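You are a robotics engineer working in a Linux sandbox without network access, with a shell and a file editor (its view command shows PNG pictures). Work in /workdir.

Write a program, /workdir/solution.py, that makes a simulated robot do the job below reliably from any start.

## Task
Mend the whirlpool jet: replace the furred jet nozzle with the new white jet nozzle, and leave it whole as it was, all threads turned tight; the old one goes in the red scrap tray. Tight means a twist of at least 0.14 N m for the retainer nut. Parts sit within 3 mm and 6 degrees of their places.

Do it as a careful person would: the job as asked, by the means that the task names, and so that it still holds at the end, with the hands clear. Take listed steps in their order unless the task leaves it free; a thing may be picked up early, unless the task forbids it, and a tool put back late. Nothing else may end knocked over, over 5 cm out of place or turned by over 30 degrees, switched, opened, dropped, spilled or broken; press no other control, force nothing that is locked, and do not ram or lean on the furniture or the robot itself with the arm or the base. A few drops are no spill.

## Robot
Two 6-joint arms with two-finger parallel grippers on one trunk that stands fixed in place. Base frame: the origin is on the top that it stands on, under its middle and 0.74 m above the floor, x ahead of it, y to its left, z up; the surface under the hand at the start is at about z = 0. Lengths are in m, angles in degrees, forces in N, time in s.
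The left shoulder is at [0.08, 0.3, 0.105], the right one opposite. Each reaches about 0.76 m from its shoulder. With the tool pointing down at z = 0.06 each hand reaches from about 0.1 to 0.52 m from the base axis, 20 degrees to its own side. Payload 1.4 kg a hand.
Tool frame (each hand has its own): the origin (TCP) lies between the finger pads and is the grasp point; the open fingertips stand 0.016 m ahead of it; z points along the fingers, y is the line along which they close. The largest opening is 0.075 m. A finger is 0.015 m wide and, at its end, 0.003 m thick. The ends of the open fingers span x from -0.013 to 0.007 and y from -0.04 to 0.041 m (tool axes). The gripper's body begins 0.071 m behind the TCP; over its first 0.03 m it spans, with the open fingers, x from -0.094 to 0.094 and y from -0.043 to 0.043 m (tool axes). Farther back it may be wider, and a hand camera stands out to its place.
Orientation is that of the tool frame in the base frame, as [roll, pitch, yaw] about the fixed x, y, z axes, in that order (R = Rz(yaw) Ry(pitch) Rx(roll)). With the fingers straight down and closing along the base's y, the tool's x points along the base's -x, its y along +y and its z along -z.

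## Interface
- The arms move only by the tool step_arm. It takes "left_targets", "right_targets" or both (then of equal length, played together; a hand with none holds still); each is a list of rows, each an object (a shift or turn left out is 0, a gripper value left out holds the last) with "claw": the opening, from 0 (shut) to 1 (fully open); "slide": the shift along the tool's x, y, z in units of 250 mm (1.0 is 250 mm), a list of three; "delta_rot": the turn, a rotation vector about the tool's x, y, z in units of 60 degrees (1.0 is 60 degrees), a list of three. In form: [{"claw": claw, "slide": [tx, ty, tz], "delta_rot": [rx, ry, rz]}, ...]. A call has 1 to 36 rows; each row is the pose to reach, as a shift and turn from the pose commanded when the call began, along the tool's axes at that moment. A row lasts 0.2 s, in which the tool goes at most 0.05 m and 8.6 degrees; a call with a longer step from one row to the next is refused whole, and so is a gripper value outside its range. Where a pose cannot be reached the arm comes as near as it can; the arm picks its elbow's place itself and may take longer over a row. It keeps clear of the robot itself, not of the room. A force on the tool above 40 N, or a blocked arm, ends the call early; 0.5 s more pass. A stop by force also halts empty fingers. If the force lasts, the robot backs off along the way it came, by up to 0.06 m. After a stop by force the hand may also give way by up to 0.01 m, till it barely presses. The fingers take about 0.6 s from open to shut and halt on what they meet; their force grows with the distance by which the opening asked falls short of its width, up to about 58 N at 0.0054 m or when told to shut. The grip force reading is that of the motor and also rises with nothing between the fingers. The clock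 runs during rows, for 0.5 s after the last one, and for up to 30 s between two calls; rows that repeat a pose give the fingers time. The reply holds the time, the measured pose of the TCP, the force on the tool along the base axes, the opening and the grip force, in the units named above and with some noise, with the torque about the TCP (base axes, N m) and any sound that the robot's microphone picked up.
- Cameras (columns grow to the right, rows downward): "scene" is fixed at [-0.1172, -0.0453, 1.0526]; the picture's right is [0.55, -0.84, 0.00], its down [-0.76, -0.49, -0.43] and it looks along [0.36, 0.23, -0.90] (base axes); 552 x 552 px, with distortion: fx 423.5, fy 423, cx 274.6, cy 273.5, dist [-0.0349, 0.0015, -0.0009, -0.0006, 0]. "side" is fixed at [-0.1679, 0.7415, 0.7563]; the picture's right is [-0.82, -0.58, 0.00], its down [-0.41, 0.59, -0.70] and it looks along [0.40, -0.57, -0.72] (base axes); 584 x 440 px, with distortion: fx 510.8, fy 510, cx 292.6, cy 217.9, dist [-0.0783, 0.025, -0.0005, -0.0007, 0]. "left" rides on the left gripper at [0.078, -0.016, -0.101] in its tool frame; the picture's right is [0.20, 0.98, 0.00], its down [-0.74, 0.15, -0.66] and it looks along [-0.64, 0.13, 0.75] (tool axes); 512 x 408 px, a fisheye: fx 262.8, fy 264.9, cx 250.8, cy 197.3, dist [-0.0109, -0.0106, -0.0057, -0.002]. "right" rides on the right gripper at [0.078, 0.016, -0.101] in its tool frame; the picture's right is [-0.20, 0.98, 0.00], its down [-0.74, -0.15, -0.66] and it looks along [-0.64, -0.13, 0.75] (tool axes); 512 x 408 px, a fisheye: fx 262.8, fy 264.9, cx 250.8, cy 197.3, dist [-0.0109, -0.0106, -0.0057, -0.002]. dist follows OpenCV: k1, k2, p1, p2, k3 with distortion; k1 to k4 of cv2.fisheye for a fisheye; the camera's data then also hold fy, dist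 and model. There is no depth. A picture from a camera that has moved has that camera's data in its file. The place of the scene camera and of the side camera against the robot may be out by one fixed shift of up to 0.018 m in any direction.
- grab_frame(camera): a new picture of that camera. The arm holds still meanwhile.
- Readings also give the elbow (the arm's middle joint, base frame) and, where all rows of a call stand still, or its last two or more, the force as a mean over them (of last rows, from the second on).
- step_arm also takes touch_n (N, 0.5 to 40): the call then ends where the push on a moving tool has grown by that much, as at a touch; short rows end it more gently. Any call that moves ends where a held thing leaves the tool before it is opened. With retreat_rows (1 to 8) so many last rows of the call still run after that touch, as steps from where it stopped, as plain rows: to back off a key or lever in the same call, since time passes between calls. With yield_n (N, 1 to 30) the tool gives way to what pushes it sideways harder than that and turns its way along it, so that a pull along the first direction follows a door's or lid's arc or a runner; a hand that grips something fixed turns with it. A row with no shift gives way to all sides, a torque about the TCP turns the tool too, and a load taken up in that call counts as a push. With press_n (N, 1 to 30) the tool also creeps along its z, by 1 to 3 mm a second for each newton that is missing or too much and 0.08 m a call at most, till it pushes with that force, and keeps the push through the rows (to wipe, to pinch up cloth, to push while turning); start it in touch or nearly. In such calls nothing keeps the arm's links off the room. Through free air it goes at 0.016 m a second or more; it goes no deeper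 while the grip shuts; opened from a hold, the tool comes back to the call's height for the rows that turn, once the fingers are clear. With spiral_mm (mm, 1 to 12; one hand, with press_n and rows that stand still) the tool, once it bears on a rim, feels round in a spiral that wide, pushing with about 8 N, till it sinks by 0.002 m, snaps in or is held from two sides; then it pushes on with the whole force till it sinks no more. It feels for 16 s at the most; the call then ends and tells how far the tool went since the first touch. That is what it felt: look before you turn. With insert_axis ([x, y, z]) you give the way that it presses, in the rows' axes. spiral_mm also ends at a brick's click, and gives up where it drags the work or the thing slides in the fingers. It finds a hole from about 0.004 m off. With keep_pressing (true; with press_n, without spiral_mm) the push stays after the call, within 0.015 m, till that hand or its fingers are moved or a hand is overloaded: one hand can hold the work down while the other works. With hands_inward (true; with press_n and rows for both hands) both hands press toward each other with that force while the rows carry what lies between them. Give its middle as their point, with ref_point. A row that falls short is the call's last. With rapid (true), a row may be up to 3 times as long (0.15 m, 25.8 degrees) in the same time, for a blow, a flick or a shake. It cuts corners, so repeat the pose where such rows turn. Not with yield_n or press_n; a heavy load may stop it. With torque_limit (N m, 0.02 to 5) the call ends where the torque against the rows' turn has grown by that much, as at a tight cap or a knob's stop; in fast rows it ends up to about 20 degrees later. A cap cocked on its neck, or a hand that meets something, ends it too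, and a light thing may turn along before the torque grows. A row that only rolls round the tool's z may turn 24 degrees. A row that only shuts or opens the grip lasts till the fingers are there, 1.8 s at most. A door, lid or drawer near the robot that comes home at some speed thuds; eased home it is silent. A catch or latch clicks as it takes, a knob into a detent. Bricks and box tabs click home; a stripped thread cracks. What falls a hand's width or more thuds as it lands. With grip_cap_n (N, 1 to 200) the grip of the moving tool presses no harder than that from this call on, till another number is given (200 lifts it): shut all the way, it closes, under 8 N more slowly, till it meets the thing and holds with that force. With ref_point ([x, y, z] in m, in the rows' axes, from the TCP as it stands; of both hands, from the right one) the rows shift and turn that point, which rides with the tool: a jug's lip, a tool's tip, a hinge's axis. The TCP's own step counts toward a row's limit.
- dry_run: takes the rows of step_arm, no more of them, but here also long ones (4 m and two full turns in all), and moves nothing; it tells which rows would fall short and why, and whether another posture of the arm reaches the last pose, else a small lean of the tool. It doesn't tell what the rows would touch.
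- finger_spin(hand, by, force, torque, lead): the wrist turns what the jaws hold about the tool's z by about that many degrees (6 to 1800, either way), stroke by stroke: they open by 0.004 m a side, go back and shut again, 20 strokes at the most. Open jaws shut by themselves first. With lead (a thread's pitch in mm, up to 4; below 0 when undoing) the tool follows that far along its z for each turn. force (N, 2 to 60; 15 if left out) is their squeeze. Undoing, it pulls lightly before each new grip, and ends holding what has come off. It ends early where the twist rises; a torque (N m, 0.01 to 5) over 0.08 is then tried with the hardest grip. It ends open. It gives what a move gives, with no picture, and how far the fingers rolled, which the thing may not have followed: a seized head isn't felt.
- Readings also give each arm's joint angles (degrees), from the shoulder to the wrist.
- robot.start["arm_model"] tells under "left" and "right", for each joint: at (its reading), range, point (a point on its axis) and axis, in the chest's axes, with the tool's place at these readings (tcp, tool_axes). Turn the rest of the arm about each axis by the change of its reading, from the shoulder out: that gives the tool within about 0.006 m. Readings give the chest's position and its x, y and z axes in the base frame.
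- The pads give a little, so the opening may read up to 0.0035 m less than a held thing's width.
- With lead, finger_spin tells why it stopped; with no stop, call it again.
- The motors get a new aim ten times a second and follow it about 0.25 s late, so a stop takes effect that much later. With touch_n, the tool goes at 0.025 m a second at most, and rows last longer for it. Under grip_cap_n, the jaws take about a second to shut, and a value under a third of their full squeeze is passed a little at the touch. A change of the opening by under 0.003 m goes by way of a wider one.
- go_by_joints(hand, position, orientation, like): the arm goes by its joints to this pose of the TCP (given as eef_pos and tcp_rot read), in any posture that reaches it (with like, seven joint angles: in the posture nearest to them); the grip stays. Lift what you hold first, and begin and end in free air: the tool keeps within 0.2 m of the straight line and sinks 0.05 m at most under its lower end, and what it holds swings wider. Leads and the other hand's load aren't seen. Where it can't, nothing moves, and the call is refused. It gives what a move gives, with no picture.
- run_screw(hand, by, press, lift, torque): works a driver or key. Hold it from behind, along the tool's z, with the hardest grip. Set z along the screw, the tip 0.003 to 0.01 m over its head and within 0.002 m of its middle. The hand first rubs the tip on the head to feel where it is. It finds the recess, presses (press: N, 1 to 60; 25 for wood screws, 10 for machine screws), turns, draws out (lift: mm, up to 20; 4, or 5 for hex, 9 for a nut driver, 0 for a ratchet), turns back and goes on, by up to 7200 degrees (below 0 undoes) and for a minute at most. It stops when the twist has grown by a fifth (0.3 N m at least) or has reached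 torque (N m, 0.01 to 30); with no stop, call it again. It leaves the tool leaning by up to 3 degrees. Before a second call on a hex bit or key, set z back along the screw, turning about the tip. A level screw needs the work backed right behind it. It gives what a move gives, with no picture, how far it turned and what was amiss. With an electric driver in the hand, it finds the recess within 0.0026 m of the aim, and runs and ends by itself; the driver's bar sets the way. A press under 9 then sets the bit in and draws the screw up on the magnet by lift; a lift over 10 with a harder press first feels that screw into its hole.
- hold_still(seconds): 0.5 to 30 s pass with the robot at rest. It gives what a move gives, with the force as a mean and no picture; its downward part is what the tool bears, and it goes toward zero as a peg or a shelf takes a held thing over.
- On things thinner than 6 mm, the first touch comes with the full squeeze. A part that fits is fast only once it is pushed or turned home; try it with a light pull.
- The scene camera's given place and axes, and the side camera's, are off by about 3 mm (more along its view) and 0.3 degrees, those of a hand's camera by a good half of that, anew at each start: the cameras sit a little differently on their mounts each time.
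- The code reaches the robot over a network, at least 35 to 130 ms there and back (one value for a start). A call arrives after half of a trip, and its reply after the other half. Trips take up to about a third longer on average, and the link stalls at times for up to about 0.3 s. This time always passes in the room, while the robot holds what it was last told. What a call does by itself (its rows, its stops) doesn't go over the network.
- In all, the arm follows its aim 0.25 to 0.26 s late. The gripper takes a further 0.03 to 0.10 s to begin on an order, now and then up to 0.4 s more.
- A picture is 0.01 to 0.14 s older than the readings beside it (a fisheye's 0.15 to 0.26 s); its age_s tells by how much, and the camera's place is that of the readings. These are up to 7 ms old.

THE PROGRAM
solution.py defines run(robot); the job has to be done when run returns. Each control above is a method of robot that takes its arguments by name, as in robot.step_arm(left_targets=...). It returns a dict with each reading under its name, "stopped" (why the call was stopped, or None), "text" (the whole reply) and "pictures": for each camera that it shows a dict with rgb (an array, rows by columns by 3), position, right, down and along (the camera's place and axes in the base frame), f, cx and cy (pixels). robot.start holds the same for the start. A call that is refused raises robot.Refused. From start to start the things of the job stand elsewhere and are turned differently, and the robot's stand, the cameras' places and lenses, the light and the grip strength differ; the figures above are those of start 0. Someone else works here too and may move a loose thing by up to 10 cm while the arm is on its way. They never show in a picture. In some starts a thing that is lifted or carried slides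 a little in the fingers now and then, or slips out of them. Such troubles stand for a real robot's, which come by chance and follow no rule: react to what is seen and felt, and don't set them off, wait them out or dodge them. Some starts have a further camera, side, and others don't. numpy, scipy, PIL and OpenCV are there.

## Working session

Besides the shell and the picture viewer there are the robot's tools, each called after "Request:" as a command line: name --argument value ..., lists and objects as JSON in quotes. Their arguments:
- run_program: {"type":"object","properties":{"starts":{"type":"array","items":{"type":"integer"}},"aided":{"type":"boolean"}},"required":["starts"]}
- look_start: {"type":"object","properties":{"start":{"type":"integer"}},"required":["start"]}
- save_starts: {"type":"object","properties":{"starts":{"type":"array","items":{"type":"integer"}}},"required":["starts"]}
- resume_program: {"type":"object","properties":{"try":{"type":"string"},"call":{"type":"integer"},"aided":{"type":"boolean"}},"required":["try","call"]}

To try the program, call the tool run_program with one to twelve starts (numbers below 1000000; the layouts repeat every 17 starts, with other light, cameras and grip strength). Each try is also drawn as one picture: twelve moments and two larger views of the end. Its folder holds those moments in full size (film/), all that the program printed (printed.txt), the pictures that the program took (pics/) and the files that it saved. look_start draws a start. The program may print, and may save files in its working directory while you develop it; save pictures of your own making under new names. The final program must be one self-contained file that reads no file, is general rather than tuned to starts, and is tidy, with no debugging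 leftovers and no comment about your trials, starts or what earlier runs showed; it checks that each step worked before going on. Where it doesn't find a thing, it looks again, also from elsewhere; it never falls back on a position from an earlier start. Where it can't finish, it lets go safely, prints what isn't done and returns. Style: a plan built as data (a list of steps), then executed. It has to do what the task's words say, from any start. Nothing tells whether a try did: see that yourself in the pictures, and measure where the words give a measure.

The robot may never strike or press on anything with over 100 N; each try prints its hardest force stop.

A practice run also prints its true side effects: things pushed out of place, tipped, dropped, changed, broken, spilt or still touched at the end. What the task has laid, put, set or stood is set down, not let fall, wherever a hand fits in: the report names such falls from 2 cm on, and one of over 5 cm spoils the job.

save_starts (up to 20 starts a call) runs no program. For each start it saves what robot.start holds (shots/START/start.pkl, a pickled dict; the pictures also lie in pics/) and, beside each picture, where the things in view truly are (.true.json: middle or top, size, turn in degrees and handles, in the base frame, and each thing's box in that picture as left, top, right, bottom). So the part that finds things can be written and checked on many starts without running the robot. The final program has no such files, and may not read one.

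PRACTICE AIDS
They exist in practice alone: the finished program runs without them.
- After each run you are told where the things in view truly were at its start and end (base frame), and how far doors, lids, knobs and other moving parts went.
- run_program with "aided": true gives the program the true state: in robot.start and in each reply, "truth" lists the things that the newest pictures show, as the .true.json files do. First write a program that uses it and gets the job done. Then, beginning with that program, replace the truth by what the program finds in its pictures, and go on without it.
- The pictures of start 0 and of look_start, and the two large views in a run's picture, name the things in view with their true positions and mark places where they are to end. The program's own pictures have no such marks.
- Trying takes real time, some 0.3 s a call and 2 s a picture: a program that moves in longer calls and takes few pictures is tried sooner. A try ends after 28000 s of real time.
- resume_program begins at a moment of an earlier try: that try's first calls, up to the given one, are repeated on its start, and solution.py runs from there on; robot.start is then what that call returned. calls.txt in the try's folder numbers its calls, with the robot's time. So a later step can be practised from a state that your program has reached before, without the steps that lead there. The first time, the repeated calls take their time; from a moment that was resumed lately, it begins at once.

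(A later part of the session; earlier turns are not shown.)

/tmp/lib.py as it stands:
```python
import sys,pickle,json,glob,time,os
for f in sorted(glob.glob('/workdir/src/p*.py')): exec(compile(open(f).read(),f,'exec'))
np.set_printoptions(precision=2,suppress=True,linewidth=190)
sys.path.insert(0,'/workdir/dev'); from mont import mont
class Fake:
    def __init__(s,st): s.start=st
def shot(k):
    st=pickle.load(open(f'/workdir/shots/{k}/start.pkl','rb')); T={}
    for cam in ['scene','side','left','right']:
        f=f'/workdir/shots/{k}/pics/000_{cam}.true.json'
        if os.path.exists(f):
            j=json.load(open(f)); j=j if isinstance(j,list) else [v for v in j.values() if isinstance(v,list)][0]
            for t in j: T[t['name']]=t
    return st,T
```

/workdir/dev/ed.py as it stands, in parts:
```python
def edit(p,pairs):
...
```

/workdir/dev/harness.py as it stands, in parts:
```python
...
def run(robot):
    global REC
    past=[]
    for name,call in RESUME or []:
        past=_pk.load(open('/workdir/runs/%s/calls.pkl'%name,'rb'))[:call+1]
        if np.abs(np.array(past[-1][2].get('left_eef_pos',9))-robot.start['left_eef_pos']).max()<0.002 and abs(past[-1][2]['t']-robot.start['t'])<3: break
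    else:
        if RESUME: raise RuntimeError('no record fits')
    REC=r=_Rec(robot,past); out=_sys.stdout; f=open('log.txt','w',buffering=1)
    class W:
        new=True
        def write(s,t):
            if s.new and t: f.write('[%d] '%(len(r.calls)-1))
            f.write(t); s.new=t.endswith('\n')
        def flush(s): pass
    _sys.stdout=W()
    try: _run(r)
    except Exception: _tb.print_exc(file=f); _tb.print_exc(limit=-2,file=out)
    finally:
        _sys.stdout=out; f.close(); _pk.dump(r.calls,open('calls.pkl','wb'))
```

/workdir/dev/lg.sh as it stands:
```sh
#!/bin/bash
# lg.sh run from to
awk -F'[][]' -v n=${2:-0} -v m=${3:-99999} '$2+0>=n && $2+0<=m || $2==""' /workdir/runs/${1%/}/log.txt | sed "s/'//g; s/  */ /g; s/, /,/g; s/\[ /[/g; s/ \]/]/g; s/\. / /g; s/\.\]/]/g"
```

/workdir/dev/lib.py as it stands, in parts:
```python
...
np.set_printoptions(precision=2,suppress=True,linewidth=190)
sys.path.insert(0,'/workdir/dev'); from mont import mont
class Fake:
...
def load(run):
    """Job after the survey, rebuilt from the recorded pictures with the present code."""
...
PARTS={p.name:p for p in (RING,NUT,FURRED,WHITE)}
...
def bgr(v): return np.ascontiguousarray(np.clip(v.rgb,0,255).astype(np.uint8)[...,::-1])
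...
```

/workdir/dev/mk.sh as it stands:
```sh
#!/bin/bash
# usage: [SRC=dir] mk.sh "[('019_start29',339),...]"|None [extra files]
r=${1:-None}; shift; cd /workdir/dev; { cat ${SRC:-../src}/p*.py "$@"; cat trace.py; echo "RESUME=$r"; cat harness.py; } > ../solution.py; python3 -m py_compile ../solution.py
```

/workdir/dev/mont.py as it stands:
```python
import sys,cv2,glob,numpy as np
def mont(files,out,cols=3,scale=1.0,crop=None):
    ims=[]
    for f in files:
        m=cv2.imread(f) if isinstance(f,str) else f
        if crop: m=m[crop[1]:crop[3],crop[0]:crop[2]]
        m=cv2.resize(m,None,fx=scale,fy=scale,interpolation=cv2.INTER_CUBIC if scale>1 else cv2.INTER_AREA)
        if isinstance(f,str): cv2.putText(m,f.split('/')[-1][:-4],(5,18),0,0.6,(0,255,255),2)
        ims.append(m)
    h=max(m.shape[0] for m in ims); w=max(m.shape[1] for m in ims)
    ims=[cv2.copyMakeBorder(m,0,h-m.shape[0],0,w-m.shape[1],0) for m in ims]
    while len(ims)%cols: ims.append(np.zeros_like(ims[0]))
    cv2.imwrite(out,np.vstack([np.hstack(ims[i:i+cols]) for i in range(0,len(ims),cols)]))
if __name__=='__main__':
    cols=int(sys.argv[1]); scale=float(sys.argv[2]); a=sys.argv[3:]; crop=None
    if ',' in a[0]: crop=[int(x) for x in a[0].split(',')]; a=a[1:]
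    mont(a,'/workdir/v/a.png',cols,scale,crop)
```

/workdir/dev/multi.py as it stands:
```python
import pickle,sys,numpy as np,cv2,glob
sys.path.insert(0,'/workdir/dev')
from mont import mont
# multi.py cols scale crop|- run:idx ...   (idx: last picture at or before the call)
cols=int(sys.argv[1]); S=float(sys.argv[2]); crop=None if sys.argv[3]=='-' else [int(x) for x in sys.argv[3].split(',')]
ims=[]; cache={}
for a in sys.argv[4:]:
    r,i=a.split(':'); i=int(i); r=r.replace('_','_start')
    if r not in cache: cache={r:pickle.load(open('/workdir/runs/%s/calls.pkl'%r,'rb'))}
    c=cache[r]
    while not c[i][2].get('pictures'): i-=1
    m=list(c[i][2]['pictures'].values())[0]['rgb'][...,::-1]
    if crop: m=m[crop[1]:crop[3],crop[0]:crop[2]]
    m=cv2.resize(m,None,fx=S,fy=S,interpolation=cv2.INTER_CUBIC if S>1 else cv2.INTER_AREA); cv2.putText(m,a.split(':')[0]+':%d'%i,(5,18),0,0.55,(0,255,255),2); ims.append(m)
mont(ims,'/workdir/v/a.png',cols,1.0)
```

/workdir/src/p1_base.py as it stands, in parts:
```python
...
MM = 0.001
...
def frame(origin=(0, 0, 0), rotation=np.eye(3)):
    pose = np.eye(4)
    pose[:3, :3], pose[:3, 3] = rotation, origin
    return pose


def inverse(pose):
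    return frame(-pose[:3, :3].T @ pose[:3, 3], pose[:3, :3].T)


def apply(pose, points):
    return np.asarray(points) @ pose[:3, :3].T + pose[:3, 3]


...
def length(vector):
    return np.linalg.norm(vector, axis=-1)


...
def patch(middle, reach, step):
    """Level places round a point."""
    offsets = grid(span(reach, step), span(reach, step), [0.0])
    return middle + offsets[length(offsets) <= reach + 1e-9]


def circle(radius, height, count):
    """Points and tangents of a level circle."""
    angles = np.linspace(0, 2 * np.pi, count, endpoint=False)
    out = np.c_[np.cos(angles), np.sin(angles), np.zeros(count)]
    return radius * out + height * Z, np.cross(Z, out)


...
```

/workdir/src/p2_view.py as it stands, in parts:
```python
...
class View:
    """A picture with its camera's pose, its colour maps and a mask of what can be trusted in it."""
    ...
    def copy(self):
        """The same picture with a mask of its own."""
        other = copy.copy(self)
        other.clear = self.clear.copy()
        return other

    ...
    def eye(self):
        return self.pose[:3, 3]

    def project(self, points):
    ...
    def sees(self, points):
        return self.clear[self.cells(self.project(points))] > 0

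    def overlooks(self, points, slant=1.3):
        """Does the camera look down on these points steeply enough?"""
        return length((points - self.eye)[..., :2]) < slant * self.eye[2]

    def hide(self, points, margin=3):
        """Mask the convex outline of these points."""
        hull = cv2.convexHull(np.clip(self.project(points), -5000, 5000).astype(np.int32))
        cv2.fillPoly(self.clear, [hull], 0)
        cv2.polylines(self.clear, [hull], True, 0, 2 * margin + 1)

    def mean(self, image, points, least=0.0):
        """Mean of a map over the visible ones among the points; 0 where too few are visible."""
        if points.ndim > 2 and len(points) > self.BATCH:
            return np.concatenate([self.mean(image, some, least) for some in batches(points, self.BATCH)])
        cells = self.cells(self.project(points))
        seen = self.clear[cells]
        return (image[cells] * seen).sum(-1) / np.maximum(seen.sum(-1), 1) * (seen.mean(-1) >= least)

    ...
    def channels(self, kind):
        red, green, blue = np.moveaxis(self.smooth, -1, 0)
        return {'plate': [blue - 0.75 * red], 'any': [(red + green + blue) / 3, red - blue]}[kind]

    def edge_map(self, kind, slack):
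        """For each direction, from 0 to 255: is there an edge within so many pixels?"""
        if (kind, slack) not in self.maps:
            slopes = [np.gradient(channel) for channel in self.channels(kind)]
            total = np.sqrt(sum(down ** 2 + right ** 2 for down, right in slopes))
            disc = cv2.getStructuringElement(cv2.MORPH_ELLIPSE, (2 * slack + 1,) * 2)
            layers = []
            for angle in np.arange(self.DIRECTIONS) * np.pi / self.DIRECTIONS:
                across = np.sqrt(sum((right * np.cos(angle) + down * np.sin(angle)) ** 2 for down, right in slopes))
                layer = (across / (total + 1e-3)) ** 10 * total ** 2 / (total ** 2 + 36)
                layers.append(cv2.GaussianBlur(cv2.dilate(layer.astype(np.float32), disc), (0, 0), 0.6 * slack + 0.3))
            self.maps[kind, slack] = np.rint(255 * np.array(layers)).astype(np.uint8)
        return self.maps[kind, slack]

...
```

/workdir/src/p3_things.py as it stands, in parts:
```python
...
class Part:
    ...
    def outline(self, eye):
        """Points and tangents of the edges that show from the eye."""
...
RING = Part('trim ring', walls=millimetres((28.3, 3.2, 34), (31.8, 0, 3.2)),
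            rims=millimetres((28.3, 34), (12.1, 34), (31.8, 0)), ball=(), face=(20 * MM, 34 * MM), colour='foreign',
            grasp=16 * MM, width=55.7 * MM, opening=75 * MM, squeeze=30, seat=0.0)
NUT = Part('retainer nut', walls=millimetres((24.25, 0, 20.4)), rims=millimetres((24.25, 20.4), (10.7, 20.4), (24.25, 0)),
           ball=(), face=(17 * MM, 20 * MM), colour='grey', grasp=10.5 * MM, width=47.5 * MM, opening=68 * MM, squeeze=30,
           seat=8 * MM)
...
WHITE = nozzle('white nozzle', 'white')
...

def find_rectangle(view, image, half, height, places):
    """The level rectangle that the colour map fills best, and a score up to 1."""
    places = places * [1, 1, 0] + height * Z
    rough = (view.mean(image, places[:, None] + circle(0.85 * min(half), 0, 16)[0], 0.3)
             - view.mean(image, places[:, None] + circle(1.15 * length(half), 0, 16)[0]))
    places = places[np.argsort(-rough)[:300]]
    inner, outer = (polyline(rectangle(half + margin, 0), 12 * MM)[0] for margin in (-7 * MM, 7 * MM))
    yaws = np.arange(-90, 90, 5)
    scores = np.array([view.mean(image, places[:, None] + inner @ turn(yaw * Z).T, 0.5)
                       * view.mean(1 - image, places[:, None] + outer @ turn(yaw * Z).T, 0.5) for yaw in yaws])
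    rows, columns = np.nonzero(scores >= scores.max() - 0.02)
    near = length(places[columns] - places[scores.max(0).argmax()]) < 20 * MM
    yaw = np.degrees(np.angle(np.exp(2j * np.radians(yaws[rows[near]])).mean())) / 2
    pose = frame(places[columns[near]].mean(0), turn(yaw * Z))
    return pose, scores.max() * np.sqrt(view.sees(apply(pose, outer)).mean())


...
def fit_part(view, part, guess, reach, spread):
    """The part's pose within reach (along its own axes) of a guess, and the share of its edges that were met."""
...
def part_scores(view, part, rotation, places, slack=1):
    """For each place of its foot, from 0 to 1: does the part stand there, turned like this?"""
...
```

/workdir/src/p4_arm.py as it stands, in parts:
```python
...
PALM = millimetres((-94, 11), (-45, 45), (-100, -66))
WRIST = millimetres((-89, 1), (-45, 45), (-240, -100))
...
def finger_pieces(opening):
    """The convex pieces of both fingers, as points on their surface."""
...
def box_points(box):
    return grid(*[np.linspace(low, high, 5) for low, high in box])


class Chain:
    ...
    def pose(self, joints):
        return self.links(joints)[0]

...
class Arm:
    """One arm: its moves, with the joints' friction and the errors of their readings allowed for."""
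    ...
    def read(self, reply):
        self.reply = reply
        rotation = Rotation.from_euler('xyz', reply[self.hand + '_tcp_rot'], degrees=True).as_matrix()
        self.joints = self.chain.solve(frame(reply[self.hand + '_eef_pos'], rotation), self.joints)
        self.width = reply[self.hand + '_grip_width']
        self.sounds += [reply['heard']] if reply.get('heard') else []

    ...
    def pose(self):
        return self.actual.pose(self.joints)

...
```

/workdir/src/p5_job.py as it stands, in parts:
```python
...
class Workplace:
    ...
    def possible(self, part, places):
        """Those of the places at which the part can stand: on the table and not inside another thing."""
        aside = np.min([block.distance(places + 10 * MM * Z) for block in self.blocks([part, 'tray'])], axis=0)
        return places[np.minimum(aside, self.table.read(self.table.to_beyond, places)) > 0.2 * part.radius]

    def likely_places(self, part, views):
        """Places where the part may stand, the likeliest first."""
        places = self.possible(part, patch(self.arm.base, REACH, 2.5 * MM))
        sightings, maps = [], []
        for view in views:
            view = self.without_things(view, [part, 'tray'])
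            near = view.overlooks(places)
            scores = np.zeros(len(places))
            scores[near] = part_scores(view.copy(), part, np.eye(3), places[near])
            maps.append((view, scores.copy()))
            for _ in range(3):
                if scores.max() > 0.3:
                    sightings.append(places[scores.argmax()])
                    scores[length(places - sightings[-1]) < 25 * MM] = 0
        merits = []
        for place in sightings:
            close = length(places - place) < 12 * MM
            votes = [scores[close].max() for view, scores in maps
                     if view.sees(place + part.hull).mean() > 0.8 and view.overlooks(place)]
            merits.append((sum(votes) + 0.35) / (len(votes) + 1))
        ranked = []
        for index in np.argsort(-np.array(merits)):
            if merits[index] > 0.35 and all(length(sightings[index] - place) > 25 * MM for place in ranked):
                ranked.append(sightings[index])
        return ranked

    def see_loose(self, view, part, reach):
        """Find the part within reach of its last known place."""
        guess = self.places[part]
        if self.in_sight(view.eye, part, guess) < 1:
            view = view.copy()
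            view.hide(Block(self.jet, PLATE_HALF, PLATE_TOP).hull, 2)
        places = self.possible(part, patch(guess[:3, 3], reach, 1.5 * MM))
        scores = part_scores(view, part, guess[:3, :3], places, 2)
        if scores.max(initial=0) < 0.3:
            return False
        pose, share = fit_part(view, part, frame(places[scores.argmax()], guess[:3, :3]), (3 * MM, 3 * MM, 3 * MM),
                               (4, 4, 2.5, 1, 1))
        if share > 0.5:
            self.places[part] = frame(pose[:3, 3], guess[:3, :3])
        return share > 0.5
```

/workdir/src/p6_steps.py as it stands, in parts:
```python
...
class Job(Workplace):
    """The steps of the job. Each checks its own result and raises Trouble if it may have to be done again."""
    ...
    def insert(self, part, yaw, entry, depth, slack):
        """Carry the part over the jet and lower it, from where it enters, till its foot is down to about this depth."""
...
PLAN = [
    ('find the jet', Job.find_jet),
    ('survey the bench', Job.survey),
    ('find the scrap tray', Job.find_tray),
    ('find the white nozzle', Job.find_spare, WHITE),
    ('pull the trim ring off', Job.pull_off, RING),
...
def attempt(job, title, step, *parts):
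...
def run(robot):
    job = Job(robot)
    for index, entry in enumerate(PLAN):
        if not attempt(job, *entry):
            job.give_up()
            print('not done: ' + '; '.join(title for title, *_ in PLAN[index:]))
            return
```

```bash
cd /workdir && dev/lg.sh 026_start36 632 664 | cut -c1-150 | grep -v DRY; python3 dev/multi.py 2 1.1 - 026_36:$(grep -n "look" runs/026_start36/log.txt | awk -F'[][]' '$2>632{print $2}' | sed -n 1p) 026_36:$(grep -n "look" runs/026_start36/log.txt | awk -F'[][]' '$2>632{print $2}' | sed -n 2p)
```

```text
[632] plan_grip (trim ring) -> (<[308.9 145.7 0.6] z[0 0] y-33>,<[0 0 26] z[0 0] y180>)
[636] mv t618 n5 <[227.7 286.9 123.5] z[-1.3 -0.4] y-173> lag [0.1 0.1 -1.2 1.3 -0.4 0.1] F [-2.1 0.1 -3.6] Tz -0.05 w 74.9 
[638] mv t621 n11 <[312 144.2 125.8] z[0.5 -0.6] y147> lag [0.3 0.7 -0.6 0.2 0.3 -0.3] F [-5.8 3.8 -3.8] Tz 0.06 w 74.9 
[640] mv t623 n6 <[313.1 144 87.8] z[0.6 -0.8] y147> lag [0.2 0.8 1.5 0.3 -0.3 0] F [0.2 -0.2 2.3] Tz 0.03 w 74.9 
[641] look S[230 287 61]/-90/0 W[230 287 83]/131/0 N[230 287 74]/-27/0 R[309 149 17]/-116/0 F[191 118 22]/-140/0 T[191 117 13]/-157/0
[641] fit_part (trim ring) -> (<[308.7 147 -0.3] z[1.1 0] y-0>,0.707)
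[641] confirm (trim ring) -> True
[642] plan_grip (trim ring) -> (<[308.7 147 -0.3] z[0 0] y-33>,<[0 0 26] z[0 0] y180>)
[645] mv t626 n5 <[306.1 148.2 87.4] z[-0.9 0.1] y147> lag [0.2 -0.7 0.7 0.6 -0.1 0] F [3 -2.3 1.4] Tz -0.01 w 74.9 
[647] mv t627 n6 <[309.5 147.5 58.3] z[0 0] y147> lag [0.3 0.6 0.6 0.4 0.2 -0] F [-0.9 0.2 2.1] Tz 0.01 w 74.9 
[648] look S[230 287 61]/-90/0 W[230 287 83]/131/0 N[230 287 74]/-27/0 R[309 149 17]/-116/0 F[191 118 22]/-140/0 T[191 117 13]/-157/0
[649] plan_grip (trim ring) -> (<[308.7 147 -0.3] z[0 0] y-33>,<[0 0 26] z[0 0] y180>)
[653] mv t631 n6 <[308.1 148.5 83.5] z[-0.8 0.6] y147> lag [0.1 -1.3 -0.8 0.4 -0.4 0.1] F [-0.3 0.5 -4] Tz -0.04 w 74.9 
[655] mv t632 n5 <[308 147.9 82.1] z[-0.7 0.5] y147> lag [0.3 -1.5 0.8 -0.2 -0.5 -0] F [6 -4.1 2.1] Tz -0.02 w 74.9 
[656] look S[230 287 61]/-90/0 W[230 287 83]/131/0 N[230 287 74]/-27/0 R[309 149 17]/-116/0 F[191 118 22]/-140/0 T[191 117 13]/-157/0
[656] fit_part (trim ring) -> (<[308.8 146.6 0.5] z[1 -0.1] y0>,0.737)
[656] confirm (trim ring) -> True
[657] plan_grip (trim ring) -> (<[308.8 146.6 0.5] z[0 0] y-33>,<[0 0 26] z[0 0] y180>)
[660] mv t635 n5 <[308.2 147.8 79.6] z[-0.6 0.4] y147> lag [0.4 -1.4 0.7 -0.2 -0.5 -0] F [5.9 -4.1 1.6] Tz -0.03 w 74.9 
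[662] mv t637 n6 <[308.4 147.8 58.8] z[-0.2 0.1] y147> lag [0.5 0.5 0.4 0.1 -0.4 -0] F [0.2 -0.6 2.7] Tz 0.00 w 74.9 
[663] look S[230 287 61]/-90/0 W[230 287 83]/131/0 N[230 287 74]/-27/0 R[309 149 17]/-116/0 F[191 118 22]/-140/0 T[191 117 13]/-157/0
[664] plan_grip (trim ring) -> (<[308.8 146.6 0.5] z[0 0] y-33>,<[0 0 26] z[0 0] y180>)
```

View /workdir/v/a.png

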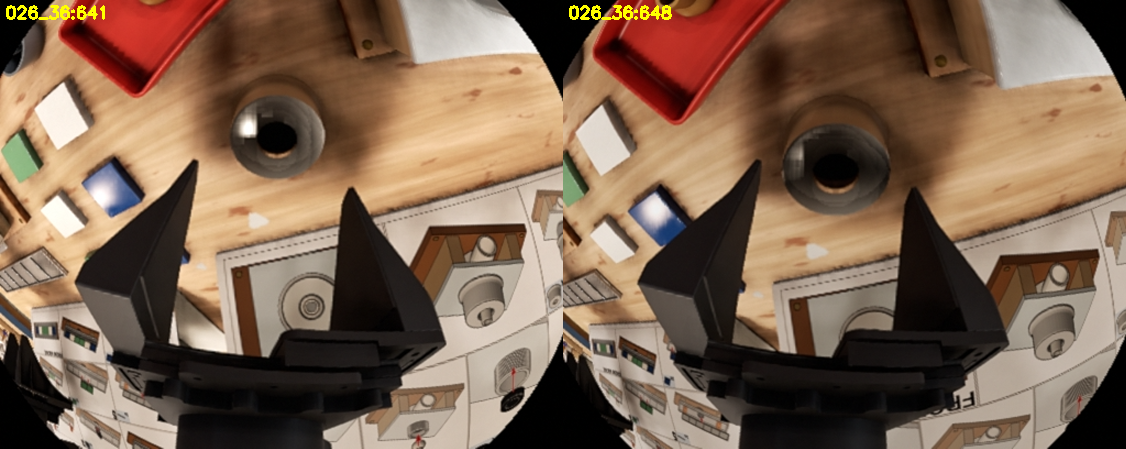

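```bash
cd /workdir && cat > dev/rp.py <<'E'
# replay helper: job=replay('026_36',call) gives the Job as it stood when that call had returned
import sys; sys.path.insert(0,'/workdir/dev')
from lib import *
class Stop(BaseException): pass
def replay(run,call,hook=None):
    past=pickle.load(open('/workdir/runs/%s/calls.pkl'%run.replace('_','_start'),'rb'))
    class R:
        Refused=KeyError; start=past[0][2]; i=0
        def __getattr__(s,n):
            def f(**k):
                if R.i>=call: raise Stop
                R.i+=1; assert past[R.i][0]==n,(R.i,n); return past[R.i][2]
            return f
    job=Job(R()); job.R=R
    if hook: hook(job)
    try:
        for e in PLAN: attempt(job,*e)
    except Stop: pass
    return job,past
E
cat > /tmp/g.py <<'E'
exec(open('/workdir/dev/rp.py').read())
views=[]
def hook(job):
    f=job.see_loose
    def g(view,part,reach):
        r=f(view,part,reach)
        guess=job.places[part]; pl=patch(guess[:3,3],10*MM,1.5*MM)
        s=part_scores(view,part,guess[:3,:3],pl,2); col=view.mean(getattr(view,part.colour), pl[:, None] + circle(*part.face, 10)[0],0.5)
        print(job.R.i,part.name,r,'score %.2f colour %.2f'%(s.max(),col.max()),len(job.possible(part,pl)),len(pl),'fit %.2f'%fit_part(view,part,guess,(3*MM,)*3,(4,4,2.5,1,1))[1]); views.append(view)
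        return r
    job.see_loose=g
job,past=replay('026_36',650,hook)
v=views[-1]; pickle.dump((v.lens,v.pose,v.clear,job.places[RING]),open('/tmp/v.pkl','wb'))
im=bgr(v); p,t=RING.outline(apply(inverse(job.places[RING]),v.eye))
for q in v.project(apply(job.places[RING],p)): cv2.circle(im,tuple(np.rint(q).astype(int)),0,(0,255,255))
im[v.clear==0]//=2
cv2.imwrite('/workdir/v/a.png',cv2.resize(np.hstack([im[60:230,160:340],cv2.cvtColor((v.foreign*255).astype(np.uint8),cv2.COLOR_GRAY2BGR)[60:230,160:340]]),None,fx=3,fy=3))
E
python3 /tmp/g.py
```

```text
164 white nozzle True score 0.59 colour 1.00 137 137 fit 0.73
199 trim ring False score 0.29 colour 1.00 137 137 fit 0.69
207 trim ring True score 0.32 colour 1.00 137 137 fit 0.70
305 retainer nut True score 0.37 colour 1.00 137 137 fit 0.83
348 furred nozzle True score 0.52 colour 1.00 137 137 fit 0.57
395 white nozzle True score 0.73 colour 1.00 137 137 fit 0.82
438 white nozzle True score 0.44 colour 1.00 137 137 fit 0.65
489 retainer nut True score 0.40 colour 1.00 137 137 fit 0.78
496 retainer nut True score 0.34 colour 1.00 137 137 fit 0.77
641 trim ring True score 0.33 colour 1.00 137 137 fit 0.71
648 trim ring False score 0.27 colour 1.00 137 137 fit 0.68
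```

View /workdir/v/a.png

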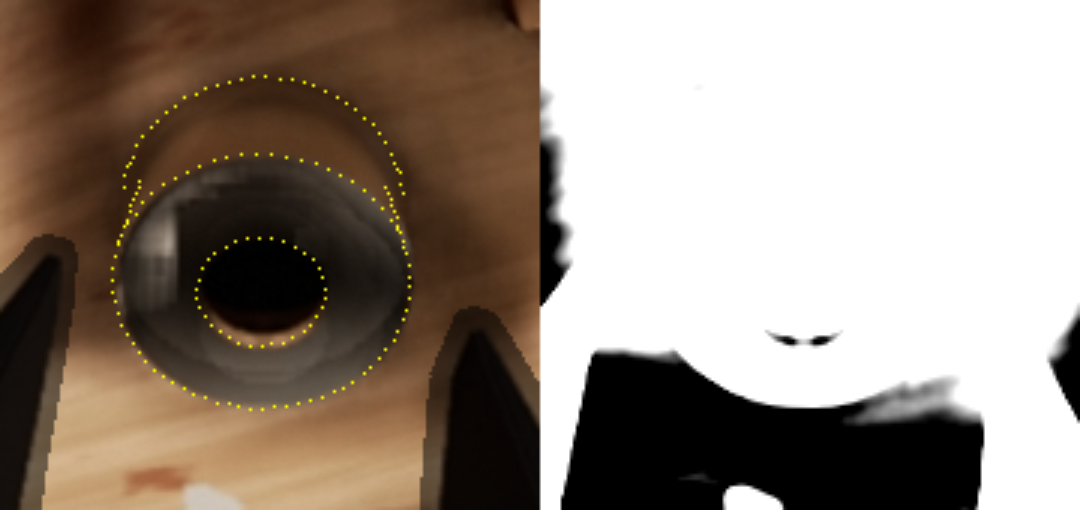

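```bash
cd /workdir && cat > dev/det.py <<'E'
import sys; sys.path.insert(0,'/workdir/dev')
from lib import *
rng=np.random.default_rng(0); D=[]
for d in sorted(glob.glob('/workdir/runs/02[46]_*')+glob.glob('/workdir/runs/019_*')):
    try: c=pickle.load(open(d+'/calls.pkl','rb'))
    except Exception: continue
    arm=Arm(Fake(c[0][2]),'left'); per={}; w=0.075
    for i,(n,k,o) in enumerate(c):
        w=o.get('left_grip_width',w)
        if n=='grab_frame' and k['camera']=='left':
            pic=o['pictures']['left']; v=View(pic)
            for t in o.get('truth',[]):
                part={'chrome trim ring':RING,'retainer nut':NUT,'white jet nozzle':WHITE}.get(t['name'])
                if part and t['centre'][2]<0.02 and t['tilt']<5:
                    p=np.array(t['centre'])*[1,1,0]; tool=v.pose@inverse(arm.mount)
                    for piece in [*finger_pieces(w),box_points(PALM),box_points(WRIST)]: v.hide(apply(tool,piece),4)
                    if v.overlooks(p) and v.sees(p+part.hull).mean()>0.95: per.setdefault(part.name,[]).append((d[-11:],i,pic,v.clear.copy(),part.name,p))
    for L in per.values(): D+=[L[j] for j in rng.permutation(len(L))[:3]]
pickle.dump(D,open('/workdir/data/det.pkl','wb')); print(len(D))
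E
python3 dev/det.py; cat > /tmp/g.py <<'E'
import sys; sys.path.insert(0,'/workdir/dev')
from lib import *
D=pickle.load(open('/workdir/data/det.pkl','rb'))
old=View.channels
for ex in (0,0.5,0.8):
    def ch(s,kind):
        g=np.maximum(cv2.GaussianBlur(s.brightness,(0,0),5),0.2)**-ex if kind=='any' else 1
        return [c*g for c in old(s,kind)] if ex==0 else None
    def em(self,kind,slack):
        if (kind, slack) not in self.maps:
            slopes = [np.gradient(channel) for channel in self.channels(kind)]
            total = np.sqrt(sum(down ** 2 + right ** 2 for down, right in slopes))
            faint=6*np.clip(cv2.GaussianBlur(self.brightness,(0,0),5),0.2,1)**ex
            disc = cv2.getStructuringElement(cv2.MORPH_ELLIPSE, (2 * slack + 1,) * 2)
            layers = []
            for angle in np.arange(self.DIRECTIONS) * np.pi / self.DIRECTIONS:
                across = np.sqrt(sum((right * np.cos(angle) + down * np.sin(angle)) ** 2 for down, right in slopes))
                layer = (across / (total + 1e-3)) ** 10 * total ** 2 / (total ** 2 + faint**2)
                layers.append(cv2.GaussianBlur(cv2.dilate(layer.astype(np.float32), disc), (0, 0), 0.6 * slack + 0.3))
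            self.maps[kind, slack] = np.rint(255 * np.array(layers)).astype(np.uint8)
        return self.maps[kind, slack]
    View.edge_map=em; R={}
    for run,i,pic,clear,name,p in D:
        v=View(pic); v.clear=clear; part=PARTS[name]; pl=patch(p,0.09,2*MM); s=part_scores(v,part,np.eye(3),pl,2); r=length(pl-p)
        a=np.where(r<0.035,s,0).argmax(); b=np.where(length(pl-pl[a])>0.02,s,0).argmax()
        f=[fit_part(v,part,frame(pl[j]),(3*MM,)*3,(4,4,2.5,1,1))[1] for j in (a,b)] if ex==0.5 else [0,0]
        R.setdefault(name,[]).append((s[a],s[b],s[a]-s[b],*f))
    for n,x in R.items():
        x=np.array(x); print(ex,n,len(x),'true',np.percentile(x[:,0],[0,10,50]),'false',np.percentile(x[:,1],[50,90,100]),'gap',np.percentile(x[:,2],[0,10,50]),*(['fit',np.percentile(x[:,3],[0,10,50]),np.percentile(x[:,4],[50,90,100])] if ex==0.5 else []))
E
python3 /tmp/g.py
```

```text
169
0 white nozzle 57 true [0.14 0.44 0.64] false [0.35 0.46 0.65] gap [-0.51  0.09  0.28]
0 trim ring 57 true [0.15 0.29 0.49] false [0.31 0.36 0.55] gap [-0.3   0.03  0.18]
0 retainer nut 55 true [0.07 0.34 0.49] false [0.27 0.43 0.6 ] gap [-0.53  0.09  0.28]
0.5 white nozzle 57 true [0.14 0.46 0.65] false [0.36 0.47 0.65] gap [-0.51  0.09  0.27] fit [0.33 0.54 0.75] [0.25 0.37 0.47]
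0.5 trim ring 57 true [0.16 0.37 0.51] false [0.34 0.39 0.57] gap [-0.3   0.05  0.17] fit [0.13 0.53 0.7 ] [0.23 0.32 0.42]
0.5 retainer nut 55 true [0.08 0.36 0.53] false [0.29 0.45 0.62] gap [-0.54  0.09  0.26] fit [0.13 0.63 0.78] [0.24 0.36 0.76]
0.8 white nozzle 57 true [0.15 0.47 0.65] false [0.37 0.48 0.65] gap [-0.51  0.08  0.26]
0.8 trim ring 57 true [0.17 0.4  0.52] false [0.36 0.41 0.58] gap [-0.3   0.05  0.16]
0.8 retainer nut 55 true [0.08 0.38 0.56] false [0.3  0.46 0.63] gap [-0.55  0.09  0.27]
```

```bash
cd /workdir && cat > /tmp/e.py <<'E'
exec(open('/workdir/dev/ed.py').read())
edit('src/p2_view.py',[
("""            disc = cv2.getStructuringElement(cv2.MORPH_ELLIPSE, (2 * slack""","""            faint = 6 * np.clip(cv2.GaussianBlur(self.brightness, (0, 0), 5), 0.2, 1) ** 0.6
            disc = cv2.getStructuringElement(cv2.MORPH_ELLIPSE, (2 * slack"""),
("(total ** 2 + 36)","(total ** 2 + faint ** 2)"),
("is there an edge within so many pixels?","is there an edge within so many pixels? In shadow a fainter one counts."),
])
edit('src/p3_things.py',[
("def find_rectangle(","""def peaks(places, scores, least):
    \"\"\"The three best places that are well apart, as far as they score this much.\"\"\"
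    found = []
    while len(found) < 3 and scores.max(initial=0) > least:
        found.append(places[scores.argmax()])
        scores = scores * (length(places - found[-1]) > 25 * MM)
    return found


def find_rectangle("""),
])
edit('src/p5_job.py',[
(("            maps.append((view, scores.copy()))","        merits = []"),"""            maps.append((view, scores))
            sightings += peaks(places, scores, 0.3)
"""),
(("        scores = part_scores(view, part, guess[:3, :3], places, 2)",None),
"""        for place in peaks(places, part_scores(view, part, guess[:3, :3], places, 2), 0.2):
            pose, share = fit_part(view, part, frame(place, guess[:3, :3]), (3 * MM,) * 3, (4, 4, 2.5, 1, 1))
            if share > 0.5:
                self.places[part] = frame(pose[:3, 3], guess[:3, :3])
                return True
        return False
"""),
])
E
python3 /tmp/e.py; dev/mk.sh None; python3 - <<'E'
import pickle,collections
for r in ('70','36'):
    c=pickle.load(open('/workdir/runs/026_start%s/calls.pkl'%r,'rb'))
    print(collections.Counter(n for n,k,o in c), [i for i in range(1,len(c)-2) if c[i][0]=='dry_run' and 'short' in c[i][2]['text'] and c[i+1][0]=='dry_run' and c[i+2][0]=='step_arm' and len(c[i][1]['left_targets'])!=22][:30])
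E
```

```text
Counter({'dry_run': 431, 'step_arm': 274, 'grab_frame': 71, 'start': 1}) []
Counter({'dry_run': 514, 'step_arm': 300, 'grab_frame': 73, 'start': 1}) []
```

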